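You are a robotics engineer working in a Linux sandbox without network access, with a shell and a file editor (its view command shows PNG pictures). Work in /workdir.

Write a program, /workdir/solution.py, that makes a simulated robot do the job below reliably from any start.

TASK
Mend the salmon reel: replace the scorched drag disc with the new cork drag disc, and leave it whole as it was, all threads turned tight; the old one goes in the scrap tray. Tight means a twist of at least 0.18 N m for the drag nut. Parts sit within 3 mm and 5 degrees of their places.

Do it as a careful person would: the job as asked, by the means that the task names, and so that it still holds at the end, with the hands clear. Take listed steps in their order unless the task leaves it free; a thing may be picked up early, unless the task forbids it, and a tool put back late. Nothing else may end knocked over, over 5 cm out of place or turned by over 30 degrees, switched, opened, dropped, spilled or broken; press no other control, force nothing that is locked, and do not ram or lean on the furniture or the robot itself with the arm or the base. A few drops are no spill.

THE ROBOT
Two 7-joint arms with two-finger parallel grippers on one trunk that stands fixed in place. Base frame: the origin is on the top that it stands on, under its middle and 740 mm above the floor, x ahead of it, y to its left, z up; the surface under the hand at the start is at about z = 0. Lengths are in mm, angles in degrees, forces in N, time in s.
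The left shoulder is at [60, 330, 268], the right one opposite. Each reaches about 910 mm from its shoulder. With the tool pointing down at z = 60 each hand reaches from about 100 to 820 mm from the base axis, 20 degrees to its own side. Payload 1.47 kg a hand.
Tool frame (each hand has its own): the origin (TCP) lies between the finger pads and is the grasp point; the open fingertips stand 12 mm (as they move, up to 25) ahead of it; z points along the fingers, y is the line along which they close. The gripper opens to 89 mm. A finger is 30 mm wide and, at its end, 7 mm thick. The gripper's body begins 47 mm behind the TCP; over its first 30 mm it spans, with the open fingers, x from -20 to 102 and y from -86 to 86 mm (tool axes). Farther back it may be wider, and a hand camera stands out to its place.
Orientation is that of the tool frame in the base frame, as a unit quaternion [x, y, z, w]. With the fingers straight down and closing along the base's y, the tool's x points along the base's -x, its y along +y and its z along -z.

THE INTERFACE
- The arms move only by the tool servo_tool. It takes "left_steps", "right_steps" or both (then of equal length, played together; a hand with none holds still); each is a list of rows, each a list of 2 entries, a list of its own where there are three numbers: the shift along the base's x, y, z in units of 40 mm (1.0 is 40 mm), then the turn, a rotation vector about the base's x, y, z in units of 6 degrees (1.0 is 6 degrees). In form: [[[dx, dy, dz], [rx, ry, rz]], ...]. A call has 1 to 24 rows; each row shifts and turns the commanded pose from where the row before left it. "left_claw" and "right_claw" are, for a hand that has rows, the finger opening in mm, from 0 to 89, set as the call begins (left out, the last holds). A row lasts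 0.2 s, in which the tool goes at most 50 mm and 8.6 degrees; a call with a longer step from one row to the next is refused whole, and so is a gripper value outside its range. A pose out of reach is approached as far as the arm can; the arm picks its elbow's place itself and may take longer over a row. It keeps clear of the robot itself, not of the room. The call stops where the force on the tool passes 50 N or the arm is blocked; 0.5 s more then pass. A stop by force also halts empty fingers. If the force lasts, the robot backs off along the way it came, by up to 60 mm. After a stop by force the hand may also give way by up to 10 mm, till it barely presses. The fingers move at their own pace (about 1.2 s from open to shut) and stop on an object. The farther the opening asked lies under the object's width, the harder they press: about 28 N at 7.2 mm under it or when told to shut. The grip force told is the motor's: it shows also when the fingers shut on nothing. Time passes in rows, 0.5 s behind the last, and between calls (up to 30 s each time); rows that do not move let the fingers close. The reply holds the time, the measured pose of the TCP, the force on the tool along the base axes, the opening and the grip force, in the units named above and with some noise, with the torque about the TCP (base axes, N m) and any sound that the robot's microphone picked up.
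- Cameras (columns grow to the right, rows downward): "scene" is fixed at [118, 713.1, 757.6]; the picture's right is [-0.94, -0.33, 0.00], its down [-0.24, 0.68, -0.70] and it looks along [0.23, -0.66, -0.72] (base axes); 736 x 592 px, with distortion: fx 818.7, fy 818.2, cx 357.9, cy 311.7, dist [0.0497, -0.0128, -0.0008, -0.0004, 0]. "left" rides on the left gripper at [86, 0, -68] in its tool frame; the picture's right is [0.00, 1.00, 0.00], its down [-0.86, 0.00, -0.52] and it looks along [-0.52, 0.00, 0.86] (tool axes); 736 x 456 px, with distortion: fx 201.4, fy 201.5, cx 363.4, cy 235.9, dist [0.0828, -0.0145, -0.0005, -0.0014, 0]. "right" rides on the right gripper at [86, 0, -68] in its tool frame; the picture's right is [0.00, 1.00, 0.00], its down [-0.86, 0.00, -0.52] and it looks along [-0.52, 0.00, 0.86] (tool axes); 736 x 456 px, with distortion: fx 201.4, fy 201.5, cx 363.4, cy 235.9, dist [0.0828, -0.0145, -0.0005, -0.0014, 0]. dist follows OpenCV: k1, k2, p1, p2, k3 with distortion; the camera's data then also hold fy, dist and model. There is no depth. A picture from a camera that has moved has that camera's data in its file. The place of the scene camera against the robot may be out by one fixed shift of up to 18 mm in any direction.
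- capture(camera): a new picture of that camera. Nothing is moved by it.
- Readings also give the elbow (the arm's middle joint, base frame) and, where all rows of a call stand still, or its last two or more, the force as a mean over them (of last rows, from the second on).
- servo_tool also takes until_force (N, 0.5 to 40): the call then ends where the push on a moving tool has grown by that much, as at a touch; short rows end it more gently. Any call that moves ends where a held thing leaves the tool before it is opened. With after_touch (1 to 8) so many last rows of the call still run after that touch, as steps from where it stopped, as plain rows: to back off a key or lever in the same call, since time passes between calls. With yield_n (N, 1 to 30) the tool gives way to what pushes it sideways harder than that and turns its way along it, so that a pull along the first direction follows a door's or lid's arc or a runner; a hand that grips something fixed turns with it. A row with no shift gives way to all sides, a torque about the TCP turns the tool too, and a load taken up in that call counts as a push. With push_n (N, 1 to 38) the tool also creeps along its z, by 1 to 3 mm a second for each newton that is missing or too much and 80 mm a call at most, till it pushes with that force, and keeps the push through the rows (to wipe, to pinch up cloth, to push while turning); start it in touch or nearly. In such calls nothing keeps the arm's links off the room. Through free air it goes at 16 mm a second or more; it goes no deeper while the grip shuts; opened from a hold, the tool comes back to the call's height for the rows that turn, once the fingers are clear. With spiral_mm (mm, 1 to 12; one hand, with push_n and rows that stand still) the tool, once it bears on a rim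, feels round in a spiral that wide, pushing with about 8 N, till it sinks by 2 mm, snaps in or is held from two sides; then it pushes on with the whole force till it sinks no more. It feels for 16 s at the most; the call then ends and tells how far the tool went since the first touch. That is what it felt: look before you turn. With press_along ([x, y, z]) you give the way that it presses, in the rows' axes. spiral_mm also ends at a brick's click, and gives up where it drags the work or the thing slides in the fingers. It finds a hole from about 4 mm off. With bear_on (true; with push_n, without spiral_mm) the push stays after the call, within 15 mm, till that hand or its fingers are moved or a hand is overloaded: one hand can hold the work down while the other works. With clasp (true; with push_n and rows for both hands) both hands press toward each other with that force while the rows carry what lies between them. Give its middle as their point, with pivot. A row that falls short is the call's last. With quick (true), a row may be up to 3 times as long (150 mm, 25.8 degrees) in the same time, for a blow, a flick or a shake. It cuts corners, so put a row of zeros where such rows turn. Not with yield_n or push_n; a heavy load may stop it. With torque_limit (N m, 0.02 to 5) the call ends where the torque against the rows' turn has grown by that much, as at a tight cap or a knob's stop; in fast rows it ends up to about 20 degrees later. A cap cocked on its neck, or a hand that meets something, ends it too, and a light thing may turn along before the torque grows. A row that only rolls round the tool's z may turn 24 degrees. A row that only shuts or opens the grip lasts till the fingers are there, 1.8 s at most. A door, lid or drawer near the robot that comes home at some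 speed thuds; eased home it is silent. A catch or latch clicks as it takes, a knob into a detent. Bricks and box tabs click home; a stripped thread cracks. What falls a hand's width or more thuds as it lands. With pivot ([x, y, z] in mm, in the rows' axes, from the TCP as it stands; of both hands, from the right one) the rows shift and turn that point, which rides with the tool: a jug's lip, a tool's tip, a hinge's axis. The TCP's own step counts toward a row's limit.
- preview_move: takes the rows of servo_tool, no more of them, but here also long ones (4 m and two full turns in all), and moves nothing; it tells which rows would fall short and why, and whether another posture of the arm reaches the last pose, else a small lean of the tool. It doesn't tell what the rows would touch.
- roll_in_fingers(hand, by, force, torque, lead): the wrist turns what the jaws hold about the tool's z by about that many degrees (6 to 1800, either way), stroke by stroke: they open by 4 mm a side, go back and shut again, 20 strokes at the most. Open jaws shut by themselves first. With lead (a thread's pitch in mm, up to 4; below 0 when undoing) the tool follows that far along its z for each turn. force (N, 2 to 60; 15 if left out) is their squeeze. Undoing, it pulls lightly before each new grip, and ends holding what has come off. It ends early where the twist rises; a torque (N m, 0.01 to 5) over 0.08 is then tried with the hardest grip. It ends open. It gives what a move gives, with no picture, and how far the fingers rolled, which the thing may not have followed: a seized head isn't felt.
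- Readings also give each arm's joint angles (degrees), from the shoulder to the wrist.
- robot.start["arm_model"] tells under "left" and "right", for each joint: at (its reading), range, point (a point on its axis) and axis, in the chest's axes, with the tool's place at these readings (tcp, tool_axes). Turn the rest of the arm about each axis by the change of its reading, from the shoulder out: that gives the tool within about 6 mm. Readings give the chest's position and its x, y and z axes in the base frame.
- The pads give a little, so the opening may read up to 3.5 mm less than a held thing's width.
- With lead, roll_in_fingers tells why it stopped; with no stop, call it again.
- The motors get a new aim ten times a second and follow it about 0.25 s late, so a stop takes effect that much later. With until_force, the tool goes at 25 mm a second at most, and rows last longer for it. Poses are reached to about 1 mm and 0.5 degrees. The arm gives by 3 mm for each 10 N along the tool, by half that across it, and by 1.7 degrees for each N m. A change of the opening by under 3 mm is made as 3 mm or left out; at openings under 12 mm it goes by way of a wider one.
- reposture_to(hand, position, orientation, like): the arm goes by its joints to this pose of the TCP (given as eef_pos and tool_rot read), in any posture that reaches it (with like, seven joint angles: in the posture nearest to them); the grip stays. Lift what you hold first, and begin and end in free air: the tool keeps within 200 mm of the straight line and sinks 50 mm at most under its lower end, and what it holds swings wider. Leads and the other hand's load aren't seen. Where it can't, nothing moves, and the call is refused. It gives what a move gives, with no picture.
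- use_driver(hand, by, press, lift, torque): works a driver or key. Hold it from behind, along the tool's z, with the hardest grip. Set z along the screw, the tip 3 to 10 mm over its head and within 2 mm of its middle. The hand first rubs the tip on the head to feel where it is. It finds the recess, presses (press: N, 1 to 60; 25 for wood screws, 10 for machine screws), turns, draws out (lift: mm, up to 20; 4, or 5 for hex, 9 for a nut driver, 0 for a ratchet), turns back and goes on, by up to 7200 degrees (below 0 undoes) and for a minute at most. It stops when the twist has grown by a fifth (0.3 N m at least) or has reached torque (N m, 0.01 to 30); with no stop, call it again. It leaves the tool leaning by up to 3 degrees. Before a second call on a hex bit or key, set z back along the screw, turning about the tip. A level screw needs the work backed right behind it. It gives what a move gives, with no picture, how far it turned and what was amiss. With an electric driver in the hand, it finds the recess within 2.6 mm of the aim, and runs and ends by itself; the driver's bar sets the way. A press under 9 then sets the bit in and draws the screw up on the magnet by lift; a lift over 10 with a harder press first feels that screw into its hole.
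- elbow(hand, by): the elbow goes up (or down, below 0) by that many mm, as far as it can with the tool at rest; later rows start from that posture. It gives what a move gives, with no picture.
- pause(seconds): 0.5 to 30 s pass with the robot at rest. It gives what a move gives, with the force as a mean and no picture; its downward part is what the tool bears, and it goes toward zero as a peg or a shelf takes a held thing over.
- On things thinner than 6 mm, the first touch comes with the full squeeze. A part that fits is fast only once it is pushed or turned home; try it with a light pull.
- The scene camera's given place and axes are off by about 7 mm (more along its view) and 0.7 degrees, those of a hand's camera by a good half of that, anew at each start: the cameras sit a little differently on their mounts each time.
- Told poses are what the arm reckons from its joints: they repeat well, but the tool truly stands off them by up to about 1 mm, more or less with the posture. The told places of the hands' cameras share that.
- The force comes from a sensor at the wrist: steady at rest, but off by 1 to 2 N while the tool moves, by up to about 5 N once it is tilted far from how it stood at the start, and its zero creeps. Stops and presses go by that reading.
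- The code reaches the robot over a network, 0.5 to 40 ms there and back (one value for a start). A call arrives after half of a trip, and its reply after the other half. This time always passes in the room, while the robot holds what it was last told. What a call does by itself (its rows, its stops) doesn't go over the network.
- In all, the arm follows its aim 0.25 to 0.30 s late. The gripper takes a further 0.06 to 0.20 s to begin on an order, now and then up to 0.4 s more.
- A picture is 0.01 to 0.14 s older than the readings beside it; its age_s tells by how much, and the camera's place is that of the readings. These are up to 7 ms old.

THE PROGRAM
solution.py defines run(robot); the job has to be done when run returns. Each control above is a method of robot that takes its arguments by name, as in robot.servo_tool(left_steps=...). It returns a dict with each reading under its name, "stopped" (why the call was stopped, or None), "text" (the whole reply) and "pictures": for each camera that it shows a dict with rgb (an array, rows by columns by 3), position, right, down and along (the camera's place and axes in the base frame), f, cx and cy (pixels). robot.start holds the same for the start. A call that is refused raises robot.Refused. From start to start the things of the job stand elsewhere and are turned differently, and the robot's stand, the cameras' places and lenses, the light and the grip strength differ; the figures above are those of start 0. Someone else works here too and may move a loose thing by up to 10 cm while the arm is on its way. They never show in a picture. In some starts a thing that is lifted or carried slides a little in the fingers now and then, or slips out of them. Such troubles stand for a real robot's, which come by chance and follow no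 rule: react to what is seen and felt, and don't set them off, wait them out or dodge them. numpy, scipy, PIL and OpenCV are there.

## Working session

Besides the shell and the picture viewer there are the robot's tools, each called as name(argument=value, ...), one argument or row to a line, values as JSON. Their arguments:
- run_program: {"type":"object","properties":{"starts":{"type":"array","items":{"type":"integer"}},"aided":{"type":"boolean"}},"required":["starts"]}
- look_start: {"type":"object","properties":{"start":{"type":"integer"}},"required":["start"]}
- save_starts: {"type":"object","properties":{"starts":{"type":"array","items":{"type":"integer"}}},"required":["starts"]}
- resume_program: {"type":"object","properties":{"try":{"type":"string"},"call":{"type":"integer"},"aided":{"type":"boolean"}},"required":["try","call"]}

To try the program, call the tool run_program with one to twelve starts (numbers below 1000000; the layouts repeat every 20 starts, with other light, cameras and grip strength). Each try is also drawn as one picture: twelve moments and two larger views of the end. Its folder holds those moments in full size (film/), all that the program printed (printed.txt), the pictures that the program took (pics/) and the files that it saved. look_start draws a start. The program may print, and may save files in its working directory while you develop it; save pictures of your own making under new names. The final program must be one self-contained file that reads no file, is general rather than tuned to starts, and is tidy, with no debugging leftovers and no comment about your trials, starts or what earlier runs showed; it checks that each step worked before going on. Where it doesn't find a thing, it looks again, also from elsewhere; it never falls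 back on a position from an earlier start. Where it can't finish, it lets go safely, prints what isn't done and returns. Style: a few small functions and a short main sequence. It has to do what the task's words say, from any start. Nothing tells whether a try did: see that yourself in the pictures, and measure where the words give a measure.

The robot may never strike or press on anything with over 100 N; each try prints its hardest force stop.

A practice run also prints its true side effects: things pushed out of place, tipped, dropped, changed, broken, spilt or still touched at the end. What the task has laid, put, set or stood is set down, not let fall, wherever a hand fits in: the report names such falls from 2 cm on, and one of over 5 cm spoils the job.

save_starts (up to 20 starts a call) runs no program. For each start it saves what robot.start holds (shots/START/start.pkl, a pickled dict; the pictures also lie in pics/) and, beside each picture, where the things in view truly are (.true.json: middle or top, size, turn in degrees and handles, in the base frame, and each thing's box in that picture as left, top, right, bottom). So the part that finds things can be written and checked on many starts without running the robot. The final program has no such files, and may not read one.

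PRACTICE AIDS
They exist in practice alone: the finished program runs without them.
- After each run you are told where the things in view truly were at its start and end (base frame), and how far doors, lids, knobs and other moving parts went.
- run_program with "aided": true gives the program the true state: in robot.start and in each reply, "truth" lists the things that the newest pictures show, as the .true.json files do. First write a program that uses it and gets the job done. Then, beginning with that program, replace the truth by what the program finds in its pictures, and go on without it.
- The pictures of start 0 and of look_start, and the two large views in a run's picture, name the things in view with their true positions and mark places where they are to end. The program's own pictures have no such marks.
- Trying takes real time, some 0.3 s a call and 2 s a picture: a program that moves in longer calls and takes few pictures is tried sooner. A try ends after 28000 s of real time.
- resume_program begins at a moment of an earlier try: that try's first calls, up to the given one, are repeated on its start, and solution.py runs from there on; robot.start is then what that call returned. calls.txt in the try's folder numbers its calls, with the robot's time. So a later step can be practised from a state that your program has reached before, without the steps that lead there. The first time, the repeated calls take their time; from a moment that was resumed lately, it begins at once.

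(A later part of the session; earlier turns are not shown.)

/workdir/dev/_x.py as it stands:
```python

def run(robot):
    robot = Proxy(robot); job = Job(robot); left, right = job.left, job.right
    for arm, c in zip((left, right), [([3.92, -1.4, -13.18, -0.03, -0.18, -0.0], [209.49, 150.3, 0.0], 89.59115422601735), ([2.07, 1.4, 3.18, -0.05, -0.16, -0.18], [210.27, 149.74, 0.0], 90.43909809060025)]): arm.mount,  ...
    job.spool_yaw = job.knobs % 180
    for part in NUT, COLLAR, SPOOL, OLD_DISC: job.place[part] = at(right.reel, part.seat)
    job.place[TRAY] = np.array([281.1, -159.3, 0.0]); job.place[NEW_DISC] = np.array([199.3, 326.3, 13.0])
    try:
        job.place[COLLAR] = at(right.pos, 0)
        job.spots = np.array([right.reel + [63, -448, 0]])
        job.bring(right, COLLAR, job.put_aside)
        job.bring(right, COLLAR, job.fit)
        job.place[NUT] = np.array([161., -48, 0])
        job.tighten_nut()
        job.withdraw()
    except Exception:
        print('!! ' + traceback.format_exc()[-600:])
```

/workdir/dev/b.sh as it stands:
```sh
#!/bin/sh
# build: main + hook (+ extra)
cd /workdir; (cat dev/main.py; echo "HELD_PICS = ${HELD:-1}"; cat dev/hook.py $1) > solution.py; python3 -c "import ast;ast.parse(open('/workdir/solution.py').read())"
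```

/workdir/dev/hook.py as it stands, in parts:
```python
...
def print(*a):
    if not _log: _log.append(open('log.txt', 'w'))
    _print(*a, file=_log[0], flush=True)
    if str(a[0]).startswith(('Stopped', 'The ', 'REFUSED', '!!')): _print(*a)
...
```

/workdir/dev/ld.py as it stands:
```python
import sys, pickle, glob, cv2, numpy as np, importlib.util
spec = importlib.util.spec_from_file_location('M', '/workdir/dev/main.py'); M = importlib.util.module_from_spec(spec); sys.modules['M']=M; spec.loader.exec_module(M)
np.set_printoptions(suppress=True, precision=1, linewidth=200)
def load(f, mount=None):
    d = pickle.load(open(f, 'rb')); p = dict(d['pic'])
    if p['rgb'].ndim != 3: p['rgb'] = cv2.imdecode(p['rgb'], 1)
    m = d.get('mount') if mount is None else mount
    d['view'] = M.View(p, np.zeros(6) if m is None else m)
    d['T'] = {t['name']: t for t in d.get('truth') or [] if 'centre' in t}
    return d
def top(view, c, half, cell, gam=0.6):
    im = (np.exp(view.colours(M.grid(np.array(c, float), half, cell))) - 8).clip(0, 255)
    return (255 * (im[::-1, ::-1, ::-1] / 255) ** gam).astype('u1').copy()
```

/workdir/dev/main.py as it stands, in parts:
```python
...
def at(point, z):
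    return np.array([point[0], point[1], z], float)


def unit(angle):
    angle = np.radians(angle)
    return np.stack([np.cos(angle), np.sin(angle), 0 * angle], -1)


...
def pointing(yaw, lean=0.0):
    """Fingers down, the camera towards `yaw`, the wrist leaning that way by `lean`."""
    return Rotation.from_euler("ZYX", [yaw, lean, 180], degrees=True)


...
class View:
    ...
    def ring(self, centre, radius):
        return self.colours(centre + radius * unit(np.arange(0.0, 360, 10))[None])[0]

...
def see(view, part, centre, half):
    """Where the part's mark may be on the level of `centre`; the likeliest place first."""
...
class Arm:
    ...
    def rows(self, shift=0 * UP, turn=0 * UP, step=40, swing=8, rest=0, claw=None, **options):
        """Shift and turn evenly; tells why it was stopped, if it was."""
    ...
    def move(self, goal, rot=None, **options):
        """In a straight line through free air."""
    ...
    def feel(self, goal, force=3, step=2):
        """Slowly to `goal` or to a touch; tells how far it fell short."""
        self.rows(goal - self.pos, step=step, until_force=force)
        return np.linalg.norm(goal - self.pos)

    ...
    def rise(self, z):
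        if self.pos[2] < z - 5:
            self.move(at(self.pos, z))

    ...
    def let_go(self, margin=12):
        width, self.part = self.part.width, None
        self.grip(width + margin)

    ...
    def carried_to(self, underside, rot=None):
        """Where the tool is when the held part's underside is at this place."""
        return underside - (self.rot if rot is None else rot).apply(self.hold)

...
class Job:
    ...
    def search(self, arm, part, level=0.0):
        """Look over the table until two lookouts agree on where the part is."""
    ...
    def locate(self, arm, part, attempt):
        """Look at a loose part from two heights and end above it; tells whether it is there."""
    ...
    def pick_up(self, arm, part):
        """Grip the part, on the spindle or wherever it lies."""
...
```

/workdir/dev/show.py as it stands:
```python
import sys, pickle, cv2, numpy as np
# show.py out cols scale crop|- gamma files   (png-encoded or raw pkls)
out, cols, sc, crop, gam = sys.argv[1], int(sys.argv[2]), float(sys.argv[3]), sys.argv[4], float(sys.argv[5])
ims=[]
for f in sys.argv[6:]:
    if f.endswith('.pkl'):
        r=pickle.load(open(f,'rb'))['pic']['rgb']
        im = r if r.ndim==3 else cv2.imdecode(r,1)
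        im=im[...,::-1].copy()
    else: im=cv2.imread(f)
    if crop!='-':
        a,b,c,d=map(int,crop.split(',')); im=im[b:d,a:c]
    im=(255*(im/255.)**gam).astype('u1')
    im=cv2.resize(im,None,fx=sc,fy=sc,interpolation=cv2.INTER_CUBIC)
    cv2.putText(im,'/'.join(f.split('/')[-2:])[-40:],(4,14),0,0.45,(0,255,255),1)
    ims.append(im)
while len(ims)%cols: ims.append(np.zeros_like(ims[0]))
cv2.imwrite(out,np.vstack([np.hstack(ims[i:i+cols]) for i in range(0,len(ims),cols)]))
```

```bash
cd /workdir && for s in 52 56 48; do echo "=== $s"; grep -B3 "has slipped" runs/039_start$s/log.txt | grep -v "  >" | cut -c1-140; grep -A400 "has slipped" runs/039_start$s/log.txt | grep "==\|TRUTH\|slipped\|take/feel\|close_on" | cut -c1-140 | head -34; done;  grep "pull_tight\|nut_top\|slide_on" runs/039_start24/log.txt | cut -c1-150 | tail -12
```

```text
=== 52
314   671 r fit/carry/feel                     [ 202.4 -149.8   88.7] e[90.5 -0.2] f[-0.7 -0.9 -1.6] t0.01 w28.0 j[58, -38, -9, 174, -8, 43,
315   672 r carry/follow/move                  [ 207.1 -134.7   89.2] e[90.9 -0.1] f[-0.6 -0.3 -1.2] t0.01 w28.0 j[60, -33, -8, 172, -6, 42,
316   673 r carry/follow/move                  [235.2 -65.2 163.4] e[91.2 -0.2] f[-1.1 -0.8  0.1] t0.01 w16.0 j[64, -26, -8, 153, -4, 53, -3
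The spool has slipped out of the fingers.
The spool has slipped out of the fingers.
      TRUTH reel spool [ 331. -240.   37.] yaw -48.0 tilt 17
      TRUTH scrap tray [ 342. -331.   11.] yaw -90.0 tilt 0
   == locate ('spool', False, array([235.2, -65.2,   0. ]))
      TRUTH scorched drag disc [ 341. -325.    9.] yaw -79.0 tilt 0
   == search ('spool', array([ 328., -237.,    0.]))
   == locate ('spool', False, array([ 328., -237.,    0.]))
   == search ('spool', array([ 328.1, -237.1,    0. ]))
   == locate ('spool', False, array([ 328.1, -237.1,    0. ]))
   == search ('spool', array([ 328. , -237.1,    0. ]))
   == locate ('spool', False, array([ 328. , -237.1,    0. ]))
   == search ('spool', array([ 328., -237.,    0.]))
   == locate ('spool', False, array([ 328., -237.,    0.]))
   == search ('spool', array([ 328. , -237.1,    0. ]))
   == locate ('spool', False, array([ 328. , -237.1,    0. ]))
   == search ('spool', array([ 328. , -236.8,    0. ]))
=== 56
286   626 l fit/carry/feel                     [222.  322.   58.1] e[-2.5 14.3] f[-1.1  0.5 -0.8] t0.01 w45.5 j[10, -35, -10, 177, -7, 52, 5
287   627 l carry/follow/move                  [227.6 221.   58.5] e[-42.2  14. ] f[-0.8  0.  -0.3] t-0.01 w45.5 j[34, -24, 1, 170, -2, 48, 
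288   628 l carry/follow/move                  [217.4 196.3  59. ] e[-52.7  14.2] f[-0.8  0.5 -0.1] t-0.02 w34.0 j[39, -22, 4, 168, -1, 48, 
The cork disc has slipped out of the fingers.
--
305   650 l fit/carry/feel                     [208.6 207.6  59.8] e[-135.    -0.2] f[-0.8  0.2 -0.5] t-0.01 w45.5 j[80, -65, -62, 178, -62,
306   651 l carry/follow/move                  [209.7 196.   60.4] e[-132.5   -0.2] f[-1.1  0.7 -0.5] t-0.02 w45.5 j[85, -62, -63, 177, -61,
307   653 l carry/follow/move                  [209.8 121.1 134.6] e[-113.1   -0.1] f[-0.8  0.3 -0.1] t0.0 w34.0 j[103, -54, -49, 163, -42, 
The cork disc has slipped out of the fingers.
The cork disc has slipped out of the fingers.
      TRUTH cork drag disc [209. 208.   5.] yaw 171.0 tilt 0
   == locate ('cork disc', np.True_, array([209. , 207.8,   0. ]))
302   646 l pick_up/take/feel                  [209.3 207.6  20.7] e[-135.    -0.2] f[-1.   1.   1.2] t0.01 w62.0 j[86, -54, -77, 178, -75, 
304   648 l take/close_on/grip                 [209.2 207.1  23.9] e[-135.    -0.2] f[-0.8  0.5  0.3] t0.0 w45.5 j[85, -55, -75, 178, -74, 5
The cork disc has slipped out of the fingers.
      TRUTH cork drag disc [175. 190.   5.] yaw -152.0 tilt 180
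   == locate ('cork disc', False, array([209.8, 121.1,   0. ]))
=== 48
193   254 r take_from_spindle/take/move        [209.6 -49.8 106.4] e[90.2  0. ] f[-0.1 -0.1  0. ] t0.01 w38.2 j[30, -21, 33, 157, 17, 42, -4
194   255 r take/close_on/grip                 [209.6 -49.8 106.4] e[90.2  0. ] f[ 0.  -0.2  0.1] t0.01 w21.8 j[30, -21, 33, 157, 17, 42, -4
195   257 r put_aside/carry/feel               [209.8 -49.8 137.9] e[90.2  0. ] f[-0.1  0.   0. ] t-0.01 w10.5 j[31, -26, 31, 154, 17, 49, -
The thrust collar has slipped out of the fingers.
--
210   275 r carry/follow/lift_elbow            [ 266.4 -351.3   63.7] e[86.8 -0. ] f[-0.1  0.  -0.3] t0.0 w20.3 j[10, -41, -25, 180, -25, 41
211   277 r carry/follow/move                  [ 298.6 -523.1   63.3] e[89.8 -0.2] f[ 0.1 -0.2  0.2] t0.0 w10.5 j[8, -18, -51, 160, -25, 34,
The thrust collar has slipped out of the fingers.
--
306   640 l take/close_on/grip                 [230.7 156.4  32.3] e[-90.1   0.1] f[0.  0.8 0.4] t0.0 w44.9 j[43, -18, 4, 174, 2, 23, -46] 
307   641 l fit/carry/feel                     [231.3 156.7  56.3] e[-90.1   0.1] f[0.2 0.7 0.5] t0.01 w44.9 j[43, -25, 3, 174, 2, 31, -46] 
308   643 l carry/follow/move                  [223.7  94.3  54.3] e[-92.9  -0.1] f[0.4 0.7 0.4] t0.01 w33.9 j[48, -14, 8, 166, 5, 29, -41] 
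The cork disc has slipped out of the fingers.
The thrust collar has slipped out of the fingers.
202   266 r take_from_spindle/take/feel        [209.4 -50.  105.4] e[89.8 -0.1] f[-0.2 -0.1  0. ] t0.01 w38.2 j[40, -19, 23, 157, 11, 41, -3
204   268 r take/close_on/grip                 [209.7 -50.1 107.4] e[89.8 -0.1] f[ 0.  -0.1  0.2] t0.01 w20.3 j[40, -20, 23, 157, 12, 42, -3
The thrust collar has slipped out of the fingers.
      TRUTH thrust collar [ 292. -489.    5.] yaw -113.0 tilt 0
   == locate ('thrust collar', np.True_, array([ 291.8, -488.2,    0. ]))
226   292 r pick_up/take/feel                  [ 291.8 -488.3   25.5] e[90.  -0.5] f[-0.2  0.   0.1] t0.0 w38.2 j[-8, -9, -29, 167, -11, 22,
228   294 r take/close_on/grip                 [ 292.8 -488.8   27. ] e[90.  -0.5] f[-0.2  0.   0. ] t0.01 w20.3 j[-8, -9, -29, 167, -11, 22
      TRUTH thrust collar [ 299. -522.    5.] yaw -112.0 tilt 0
   == find_room ('spool', 1203, array([[  53.2, -149.3,    0. ]]))
245   323 r take_from_spindle/take/feel        [210.  -49.2  92.4] e[89.9  0. ] f[-0.2 -0.2 -0.1] t0.01 w43.7 j[35, -17, 28, 158, 13, 38, -3
247   325 r take/close_on/grip                 [210.  -49.8  94.1] e[89.8  0. ] f[ 0.  -0.1 -0.2] t0.01 w28.1 j[35, -18, 28, 158, 13, 39, -3
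268   591 r take_from_spindle/take/feel        [209.2 -49.6  53.2] e[90.3 -0.1] f[-0.3 -0.2 -0.1] t0.01 w62.4 j[50, -8, 12, 160, 4, 28, -31]
270   593 r take/close_on/grip                 [210.  -50.1  56.7] e[90.3  0.1] f[-0.2 -0.3  0.1] t0.0 w46.0 j[50, -9, 12, 160, 3, 29, -31] 
      TRUTH reel spool [ 263. -200.   24.] yaw -88.0 tilt 0
      TRUTH scorched drag disc [ 282. -399.   95.] yaw -90.0 tilt 0
      TRUTH scorched drag disc [ 281. -360.    9.] yaw -90.0 tilt 0
   == scrap (True, array([ 279.7, -359.9,    0. ]))
   == locate ('cork disc', np.True_, array([230.6, 157. ,  13. ]))
304   638 l pick_up/take/feel                  [230.7 156.8  28.6] e[-90.1   0.2] f[0.8 1.  0.8] t0.02 w62.0 j[43, -17, 4, 174, 2, 22, -46] 
306   640 l take/close_on/grip                 [230.7 156.4  32.3] e[-90.1   0.1] f[0.  0.8 0.4] t0.0 w44.9 j[43, -18, 4, 174, 2, 23, -46] 
The cork disc has slipped out of the fingers.
      TRUTH cork drag disc [222.  89.   5.] yaw -77.0 tilt 0
   == locate ('cork disc', np.True_, array([222.6,  88.1,   0. ]))
322   658 l pick_up/take/feel                  [222.8  87.2  26.8] e[-135.    0.] f[0.5 0.2 0.7] t0.01 w62.0 j[57, -6, -1, 165, 0, 21, -79] 
324   660 l take/close_on/grip                 [222.9  88.7  30.1] e[-135.    0.] f[0.6 0.7 0.4] t0.01 w46.0 j[57, -7, -1, 165, 0, 22, -79] 
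   == slide_on ('cork disc', True, array([-0. , -0.2, -0.1]))
      TRUTH cork drag disc [210. -50.  37.] yaw -36.0 tilt 0
   == locate ('spool', np.True_, array([ 262.7, -199.8,    0. ]))
356   704 r pick_up/take/feel                  [ 262.5 -199.    50.9] e[92.1  0.7] f[-0.4 -0.3 -0.3] t0.0 w44.1 j[56, -26, -30, 173, -26, 32
358   706 r take/close_on/grip                 [ 262.4 -198.9   53. ] e[92.1  0.7] f[ 0.  -0.3 -0.5] t-0.01 w28.1 j[56, -27, -30, 173, -26, 
   == slide_on ('spool', True, array([-0.2, -0.3,  0.1]))
      TRUTH reel spool [210. -50.  65.] yaw -90.0 tilt 0
   == locate ('thrust collar', np.True_, array([ 298.9, -521.3,    0. ]))
397   786 r new/slide_on/feel                  [160.4 -50.1 129.8] e[90.  0.] f[ 0.8 -0.2  0.2] t0.03 w35.6 j[71, -26, -1, 159, 0, 47, -20] the force 
   == slide_on ('drag nut', True, array([ 0.2, -0.2,  0.1]))
463   933 r fit/screw_down/pull_tight          [160.4 -50.1 126.2] e[84.3  0.1] f[ 0.3 -1.5  0.6] t0.13 w35.6 j[53, -27, 18, 159, 11, 47, -23] 
464   934 r fit/screw_down/pull_tight          [160.3 -50.1 126.2] e[78.4  0.2] f[ 1.7 -1.1  0.3] t0.3 w35.6 j[52, -27, 20, 159, 12, 47, -17] 
465   935 r fit/screw_down/pull_tight          [160.3 -50.1 126.2] e[72.6  0.1] f[ 1.4 -0.2 -0.2] t0.16 w35.6 j[51, -27, 21, 159, 13, 47, -12] 
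466   936 r fit/screw_down/pull_tight          [160.4 -50.1 126.1] e[67.   0.1] f[ 1.2 -0.5  0.2] t0.75 w35.6 j[50, -27, 22, 159, 13, 47, -7] 
467   937 r fit/screw_down/pull_tight          [160.5 -49.9 126.1] e[60.8  0.1] f[ 1.  -0.2 -0.2] t0.66 w36.0 j[48, -27, 23, 159, 14, 47, -2] 
468   938 r fit/screw_down/pull_tight          [159.9 -50.5 126.2] e[54.8  0. ] f[ 1.2 -0.2 -0.6] t0.56 w35.6 j[47, -28, 24, 159, 15, 47, 4] 
470   940 r new/nut_top/move                   [160.  -50.1 154.8] e[53.9 -0.1] f[ 0.4 -0.3 -0.4] t0.03 w50.4 j[47, -32, 23, 157, 15, 54, 5] 
471   942 r new/nut_top/grip                   [160.  -50.  154.7] e[53.9  0. ] f[ 0.5 -0.1 -0.3] t0.03 w14.4 j[47, -32, 23, 157, 15, 54, 5] 
472   945 r new/nut_top/feel                   [160.1 -49.8 137.6] e[53.9  0. ] f[ 0.7 -0.2  0.1] t0.04 w14.4 j[47, -29, 24, 158, 15, 50, 5] the force
   == nut_top 112.63637566535482
```

```bash
cd /workdir && python3 dev/show.py a.png 3 1.6 168,60,568,380 0.8 $(ls runs/039_start52/*locate.pkl | tail -1) $(ls runs/039_start52/*search.pkl | tail -1) $(ls runs/039_start56/*locate.pkl | tail -1); grep -n "close_on" runs/039_start52/log.txt | tail -3 | cut -c1-100
```

```text
283:239   557 r take/close_on/grip                 [259.8   0.8  57.1] e[90.3  0.2] f[-0.6 -0.9  0.6
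323:274   602 l take/close_on/grip                 [198.7 259.4  36.5] e[-26.2  15.6] f[-0.2 -0.3  0
368:313   669 r take/close_on/grip                 [ 202.4 -149.1   53. ] e[90.4 -0.2] f[-0.9 -0.3  
```

View /workdir/a.png

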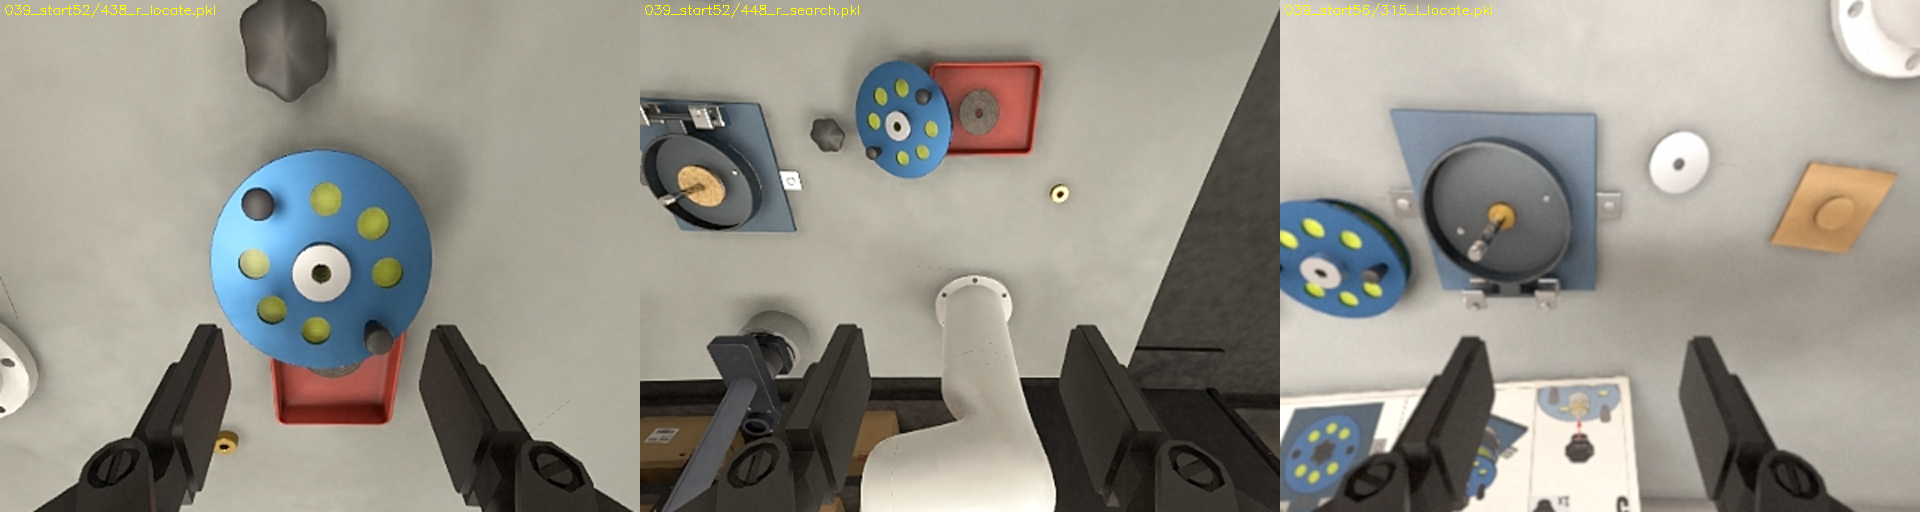

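```bash
cd /workdir && cat > dev/drop.sh <<'E'
#!/bin/sh
# drop.sh RUN CALL side PART name 'list of (d,z)' bearing holdz
python3 /workdir/dev/mk.py $1 $2 "arm = job.$3; part = $4
arm.part, arm.hold = part, arm.rot.inv().apply(at(arm.pos - [24 * np.sin(np.radians(arm.lean)) * np.cos(np.radians(arm.yaw)), 24 * np.sin(np.radians(arm.lean)) * np.sin(np.radians(arm.yaw)), 0], $8) - arm.pos)
for d, z in $6:
    p = arm.reel + d * unit($7)
    arm.feel(arm.carried_to(at(arm.pos + arm.rot.apply(arm.hold), 112)), 15, 8)
    arm.move(arm.carried_to(at(p, 112), pointing(-90 * arm.sign, arm.lean)), pointing(-90 * arm.sign, arm.lean)); arm.move(arm.carried_to(at(p, z)))
    arm.let_go(25); arm.rows(rest=10); arm.rise(300)
    T = {t['name']: t for t in robot.capture(camera=arm.side)['truth']}
    t = T.get('$5')
    print('The drop', d, z, t and (np.array(t['centre']) - arm.reel, t['tilt']))
    if not t: break
    job.place[part] = at(t['centre'], 0)
    try: job.pick_up(arm, part)
    except Trouble as e:
        print('The pick failed', e); break"
E
chmod +x dev/drop.sh; dev/drop.sh 039_start52 313 right SPOOL 'reel spool' '[(100,109),(85,109),(66,109),(55,109),(40,109),(25,109),(10,109)]' -100 0
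```

```text
(no output)
```

resume_program(
  try="039_start52",
  call=313,
  aided=true,
)

```text
start 52: the program ran to its end; ended at 676 s after 3 calls; force stops 0; side effects: none; picture: runs/040_start52/film.png
truly, at the start (base frame, mm): cork drag disc middle [193.0, 263.0, 18.0], turned -87.0 degrees; reel spool middle [260.0, 0.0, 64.0], turned -90.0 degrees; thrust collar middle [260.0, 0.0, 84.0], turned -90.0 degrees; drag nut middle [260.0, 0.0, 101.0], turned -90.0 degrees; reel scrap top [330.0, -310.0, 4.0], turned -90.0 degrees; reel leaflet middle [565.0, 115.0, 133.0], turned -101.0 degrees; scrap tray middle [330.0, -310.0, 11.0], turned -90.0 degrees; disc rest middle [193.0, 263.0, 7.0], turned -87.0 degrees
truly, at the end (base frame, mm): cork drag disc middle [260.0, 0.0, 37.0], turned -150.0 degrees; reel spool middle [254.0, -89.0, 54.0], turned -78.0 degrees; thrust collar middle [247.0, -437.0, 5.0], turned -90.0 degrees; drag nut middle [316.0, -149.0, 12.0], turned 63.0 degrees; scorched drag disc middle [331.0, -310.0, 9.0], turned -89.0 degrees; reel scrap top [331.0, -310.0, 4.0], turned -90.0 degrees; scrap tray middle [331.0, -310.0, 11.0], turned -90.0 degrees; reel leaflet middle [565.0, 115.0, 133.0], turned -101.0 degrees; disc rest middle [193.0, 263.0, 7.0], turned -87.0 degrees
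!! .carried_to(at(p, 112), pointing(-90 * arm.sign, arm.lean)), pointing(-90 * arm.sign, arm.lean)); arm.move(arm.carried_to(at(p, z)))
                                                                                                                  ~~~~~~~~^^^^^^^^^^^^^^^^^^^^^^^^^^
  File "solution.py", line 286, in move
    if self.rows(goal - self.pos, turn, **options):
       ~~~~~~~~~^^^^^^^^^^^^^^^^^^^^^^^^^^^^^^^^^^
  File "solution.py", line 277, in rows
    stopped = self.read(self.robot.servo_tool(**options))
  File "solution.py", line 255, in read
    raise Slipped
<run_path>.Slipped
```

```bash
cd /workdir; for s in 41 43 55; do grep "take/close_on" runs/039_start$s/log.txt | cut -c1-100; echo; done; python3 - <<'E'
import cv2
im=cv2.imread('/workdir/runs/040_start52/film.png'); print(im.shape)
E
ls runs/040_start52/film | tail -4
```

```text
197   263 r take/close_on/grip                 [260.5 100.4 108. ] e[90.   0.2] f[-0.6 -0.5  0.7] t0
218   296 r take/close_on/grip                 [260.2  99.7  95. ] e[90.1  0.1] f[ 0.  -0.3  0.2] t0
241   565 r take/close_on/grip                 [259.5 100.8  56.8] e[90.2  0.1] f[-0.4 -0.2 -0.2] t0
276   611 l take/close_on/grip                 [187.9 281.8  36.5] e[-20.6  20.7] f[-0.2 -0.5 -0.7] 
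310   659 r take/close_on/grip                 [309.1 -50.9  52.4] e[89.8  0.2] f[-0.6  0.  -0.2] t0
333   691 r take/close_on/grip                 [ 207.9 -140.7   27.1] e[90.4 -0.4] f[ 0.1 -0.6  0.1]
355   720 r take/close_on/grip                 [201.1 -46.4  32.6] e[90.  0.] f[ 0.  -0.1  0.7] t0.0

192   249 r take/close_on/grip                 [260.   -0.1 105.9] e[90.2 -0.4] f[-0.7  0.1  0.8] t0
216   286 r take/close_on/grip                 [259.6  -0.1  93.1] e[90.6 -0.3] f[-0.5 -0.1  0.9] t0
238   555 r take/close_on/grip                 [260.1  -0.2  56.9] e[90.   0.2] f[-0.2 -0.1  1. ] t0
275   603 l take/close_on/grip                 [114.6 107.3  32.6] e[-45.3   0.1] f[ 0.   0.  -0.2] 
311   650 r take/close_on/grip                 [ 308.5 -151.7   52.1] e[89.8 -0. ] f[-0.9  0.4  0.8]
338   688 r take/close_on/grip                 [ 247.9 -437.    25.6] e[90.   0.1] f[-0.5  0.1  0.8]
363   718 r take/close_on/grip                 [ 196.  -149.9   32.1] e[90.  0.] f[-0.7  0.3  0.9] t

189   252 r take/close_on/grip                 [259.9   0.3 106. ] e[90.3  0. ] f[-0.2 -0.3  0.1] t0
213   288 r take/close_on/grip                 [260.    0.6  94.6] e[90.4  0. ] f[ 2.2 -0.4  0. ] t0
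236   558 r take/close_on/grip                 [260.   -0.6  56.5] e[90.2 -0.1] f[0.  0.3 0. ] t0.0 
269   606 l take/close_on/grip                 [255.2 278.8  33.1] e[-89.7   0.2] f[0.  0.3 0.1] t-0
307   658 r take/close_on/grip                 [ 311.1 -148.5   53.7] e[90.3 -0.2] f[0.1 0.5 0.4] t0
335   711 r take/close_on/grip                 [ 249.1 -440.4   25.6] e[89.8  0.2] f[0.  0.1 0.2] t0
361   746 r take/close_on/grip                 [ 202.3 -153.    32.3] e[90.3  0.1] f[0.2 0.1 0.5] t0

(1000, 1280, 3)
08_267s.png
09_442s.png
10_564s.png
11_676s.png
```

```bash
cd /workdir && dev/drop.sh 039_start41 310 right SPOOL 'reel spool' '[(115,109),(100,109),(85,109),(66,109),(55,109),(40,109),(25,109),(10,109)]' -80 0
```

```text
(no output)
```

resume_program(
  try="039_start41",
  call=310,
  aided=true,
)

```text
start 41: the program ran to its end; ended at 782 s after 99 calls; force stops 0; side effects: none; picture: runs/041_start41/film.png
truly, at the start (base frame, mm): cork drag disc middle [180.0, 285.0, 18.0], turned -66.0 degrees; reel spool middle [260.0, 100.0, 64.0], turned -90.0 degrees; thrust collar middle [260.0, 100.0, 84.0], turned -90.0 degrees; drag nut middle [260.0, 100.0, 101.0], turned -90.0 degrees; reel scrap top [330.0, -210.0, 4.0], turned -90.0 degrees; reel leaflet middle [538.0, 12.0, 133.0], turned -102.0 degrees; scrap tray middle [330.0, -210.0, 11.0], turned -90.0 degrees; disc rest middle [180.0, 285.0, 7.0], turned -66.0 degrees
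truly, at the end (base frame, mm): cork drag disc middle [260.0, 100.0, 37.0], turned -135.0 degrees; reel spool middle [309.0, -101.0, 23.0], turned 130.0 degrees; thrust collar middle [208.0, -140.0, 5.0], turned -90.0 degrees; drag nut middle [200.0, -47.0, 12.0], turned 63.0 degrees; scorched drag disc middle [329.0, -215.0, 9.0], turned -90.0 degrees; reel scrap top [329.0, -216.0, 4.0], turned -88.0 degrees; disc rest middle [180.0, 285.0, 7.0], turned -66.0 degrees
The drop 115 109 (array([  21.9, -133.2,   27. ]), 4)
The drop 100 109 (array([  33.9, -120.2,   28. ]), 5)
The drop 85 109 (array([  48.9, -201.2,   23. ]), 159)
The pick failed the spool is nowhere to be seen
```

```bash
cd /workdir && dev/drop.sh 039_start41 310 right SPOOL 'reel spool' '[(100,52),(85,52),(66,52),(66,80),(66,107),(55,107),(40,107),(25,107),(10,107)]' -80 0
```

```text
(no output)
```

resume_program(
  try="039_start41",
  call=310,
  aided=true,
)

```text
start 41: the program ran to its end; ended at 883 s after 192 calls; force stops 0; side effects: none; picture: runs/042_start41/film.png
truly, at the start (base frame, mm): cork drag disc middle [180.0, 285.0, 18.0], turned -66.0 degrees; reel spool middle [260.0, 100.0, 64.0], turned -90.0 degrees; thrust collar middle [260.0, 100.0, 84.0], turned -90.0 degrees; drag nut middle [260.0, 100.0, 101.0], turned -90.0 degrees; reel scrap top [330.0, -210.0, 4.0], turned -90.0 degrees; reel leaflet middle [538.0, 12.0, 133.0], turned -102.0 degrees; scrap tray middle [330.0, -210.0, 11.0], turned -90.0 degrees; disc rest middle [180.0, 285.0, 7.0], turned -66.0 degrees
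truly, at the end (base frame, mm): cork drag disc middle [260.0, 100.0, 37.0], turned -135.0 degrees; reel spool middle [277.0, 10.0, 47.0], turned -97.0 degrees; thrust collar middle [208.0, -140.0, 5.0], turned -90.0 degrees; drag nut middle [200.0, -47.0, 12.0], turned 63.0 degrees; scorched drag disc middle [329.0, -211.0, 9.0], turned -91.0 degrees; scrap tray middle [330.0, -210.0, 11.0], turned -90.0 degrees; reel leaflet middle [538.0, 12.0, 133.0], turned -102.0 degrees; disc rest middle [180.0, 285.0, 7.0], turned -66.0 degrees
The drop 100 52 (array([  21.9, -128.2,   27. ]), 4)
The drop 85 52 (array([  16.9, -115.2,   28. ]), 5)
The drop 66 52 (array([ 15.9, -84.2,  49. ]), 39)
The pick failed the spool cannot be picked up
```

```bash
cd /workdir && grep -A12 "has slipped" runs/039_start56/log.txt | tail -12 | cut -c1-120; cd dev; python3 - <<'E'
from ld import *
for f in [sorted(glob.glob('/workdir/runs/039_start56/*locate.pkl'))[-1]]+sorted(glob.glob('/workdir/runs/039_start56/*search.pkl'))[-7:]:
    d=load(f); v=d['view']; c=np.array([175,190,9.])
    print(f[-18:], M.see(v,M.OLD_DISC,M.at(d['pos'],9)-[30,0,0],420), v.ring(c,14).mean(0).round(2).tolist())
E
```

```text
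308   654 l fit_cork_disc/bring/grip           [209.8 121.1 134.6] e[-113.1   -0. ] f[-0.8  0.2 -0.2] t-0.01 w62.0 j[103
309   655 l travel/rise/move                   [209.8 120.8 209.2] e[-113.1   -0.2] f[-1.1  0.3 -0.1] t-0.01 w62.0 j[104
310   658 l travel/follow/move                 [209.9 120.9 208.7] e[-180.    0.] f[-0.9  0.5 -0.2] t-0.01 w62.0 j[118, 
311   659 l travel/follow/lift_elbow           [210.1 121.5 208.7] e[-179.9    0.1] f[-0.6  0.4  0.1] t-0.01 w62.0 j[75,
      > left hand out of reach, approached as far as the arm can: row 1
312   660 l locate/travel/move                 [209.4 120.5 209.8] e[-179.9    0.1] f[-0.8  0.4 -0.1] t-0.01 w62.0 j[75,
313   661 l new/locate/grip                    [209.4 120.5 209.5] e[-179.9    0.5] f[-1.   0.4 -0.3] t-0.01 w70.0 j[75,
314   662 l new/locate/look                    [209.4 120.5 209.4] e[-179.9    0.5] f[-0.8  0.5 -0.1] t-0.02 w70.0 j[75,
315 PIC new/locate/look
      TRUTH cork drag disc [175. 190.   5.] yaw -152.0 tilt 180
   == locate ('cork disc', False, array([209.8, 121.1,   0. ]))
316   664 l travel/rise/move                   [209.3 120.8 370.5] e[-180.     0.5] f[-0.9  0.3 -0.3] t-0.01 w70.0 j[76,
6/315_l_locate.pkl [array([176.4, 190.1,   9. ]), array([ 282.3, -270.3,    9. ])] [0.2800000011920929, 0.30000001192092896, 0.3499999940395355]
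6/321_l_search.pkl [array([ 277.1, -265. ,    9. ]), array([173.2, 191.2,   9. ])] [0.3100000023841858, 0.3700000047683716, 0.4399999976158142]
6/326_l_search.pkl [array([172., 191.,   9.])] [0.3400000035762787, 0.38999998569488525, 0.4699999988079071]
6/332_l_search.pkl [array([ 277.9, -263.7,    9. ]), array([174., 191.,   9.])] [0.20999999344348907, 0.18000000715255737, 0.20999999344348907]
6/339_l_search.pkl [array([171. , 191.2,   9. ])] [0.3700000047683716, 0.41999998688697815, 0.49000000953674316]
6/344_l_search.pkl [array([172.6, 190.7,   9. ])] [0.33000001311302185, 0.38999998569488525, 0.4699999988079071]
6/351_l_search.pkl [array([ 278.5, -263.5,    9. ])] [0.05000000074505806, 0.05000000074505806, 0.07999999821186066]
6/360_l_search.pkl [array([171. , 190.1,   9. ])] [0.4300000071525574, 0.47999998927116394, 0.5600000023841858]
```

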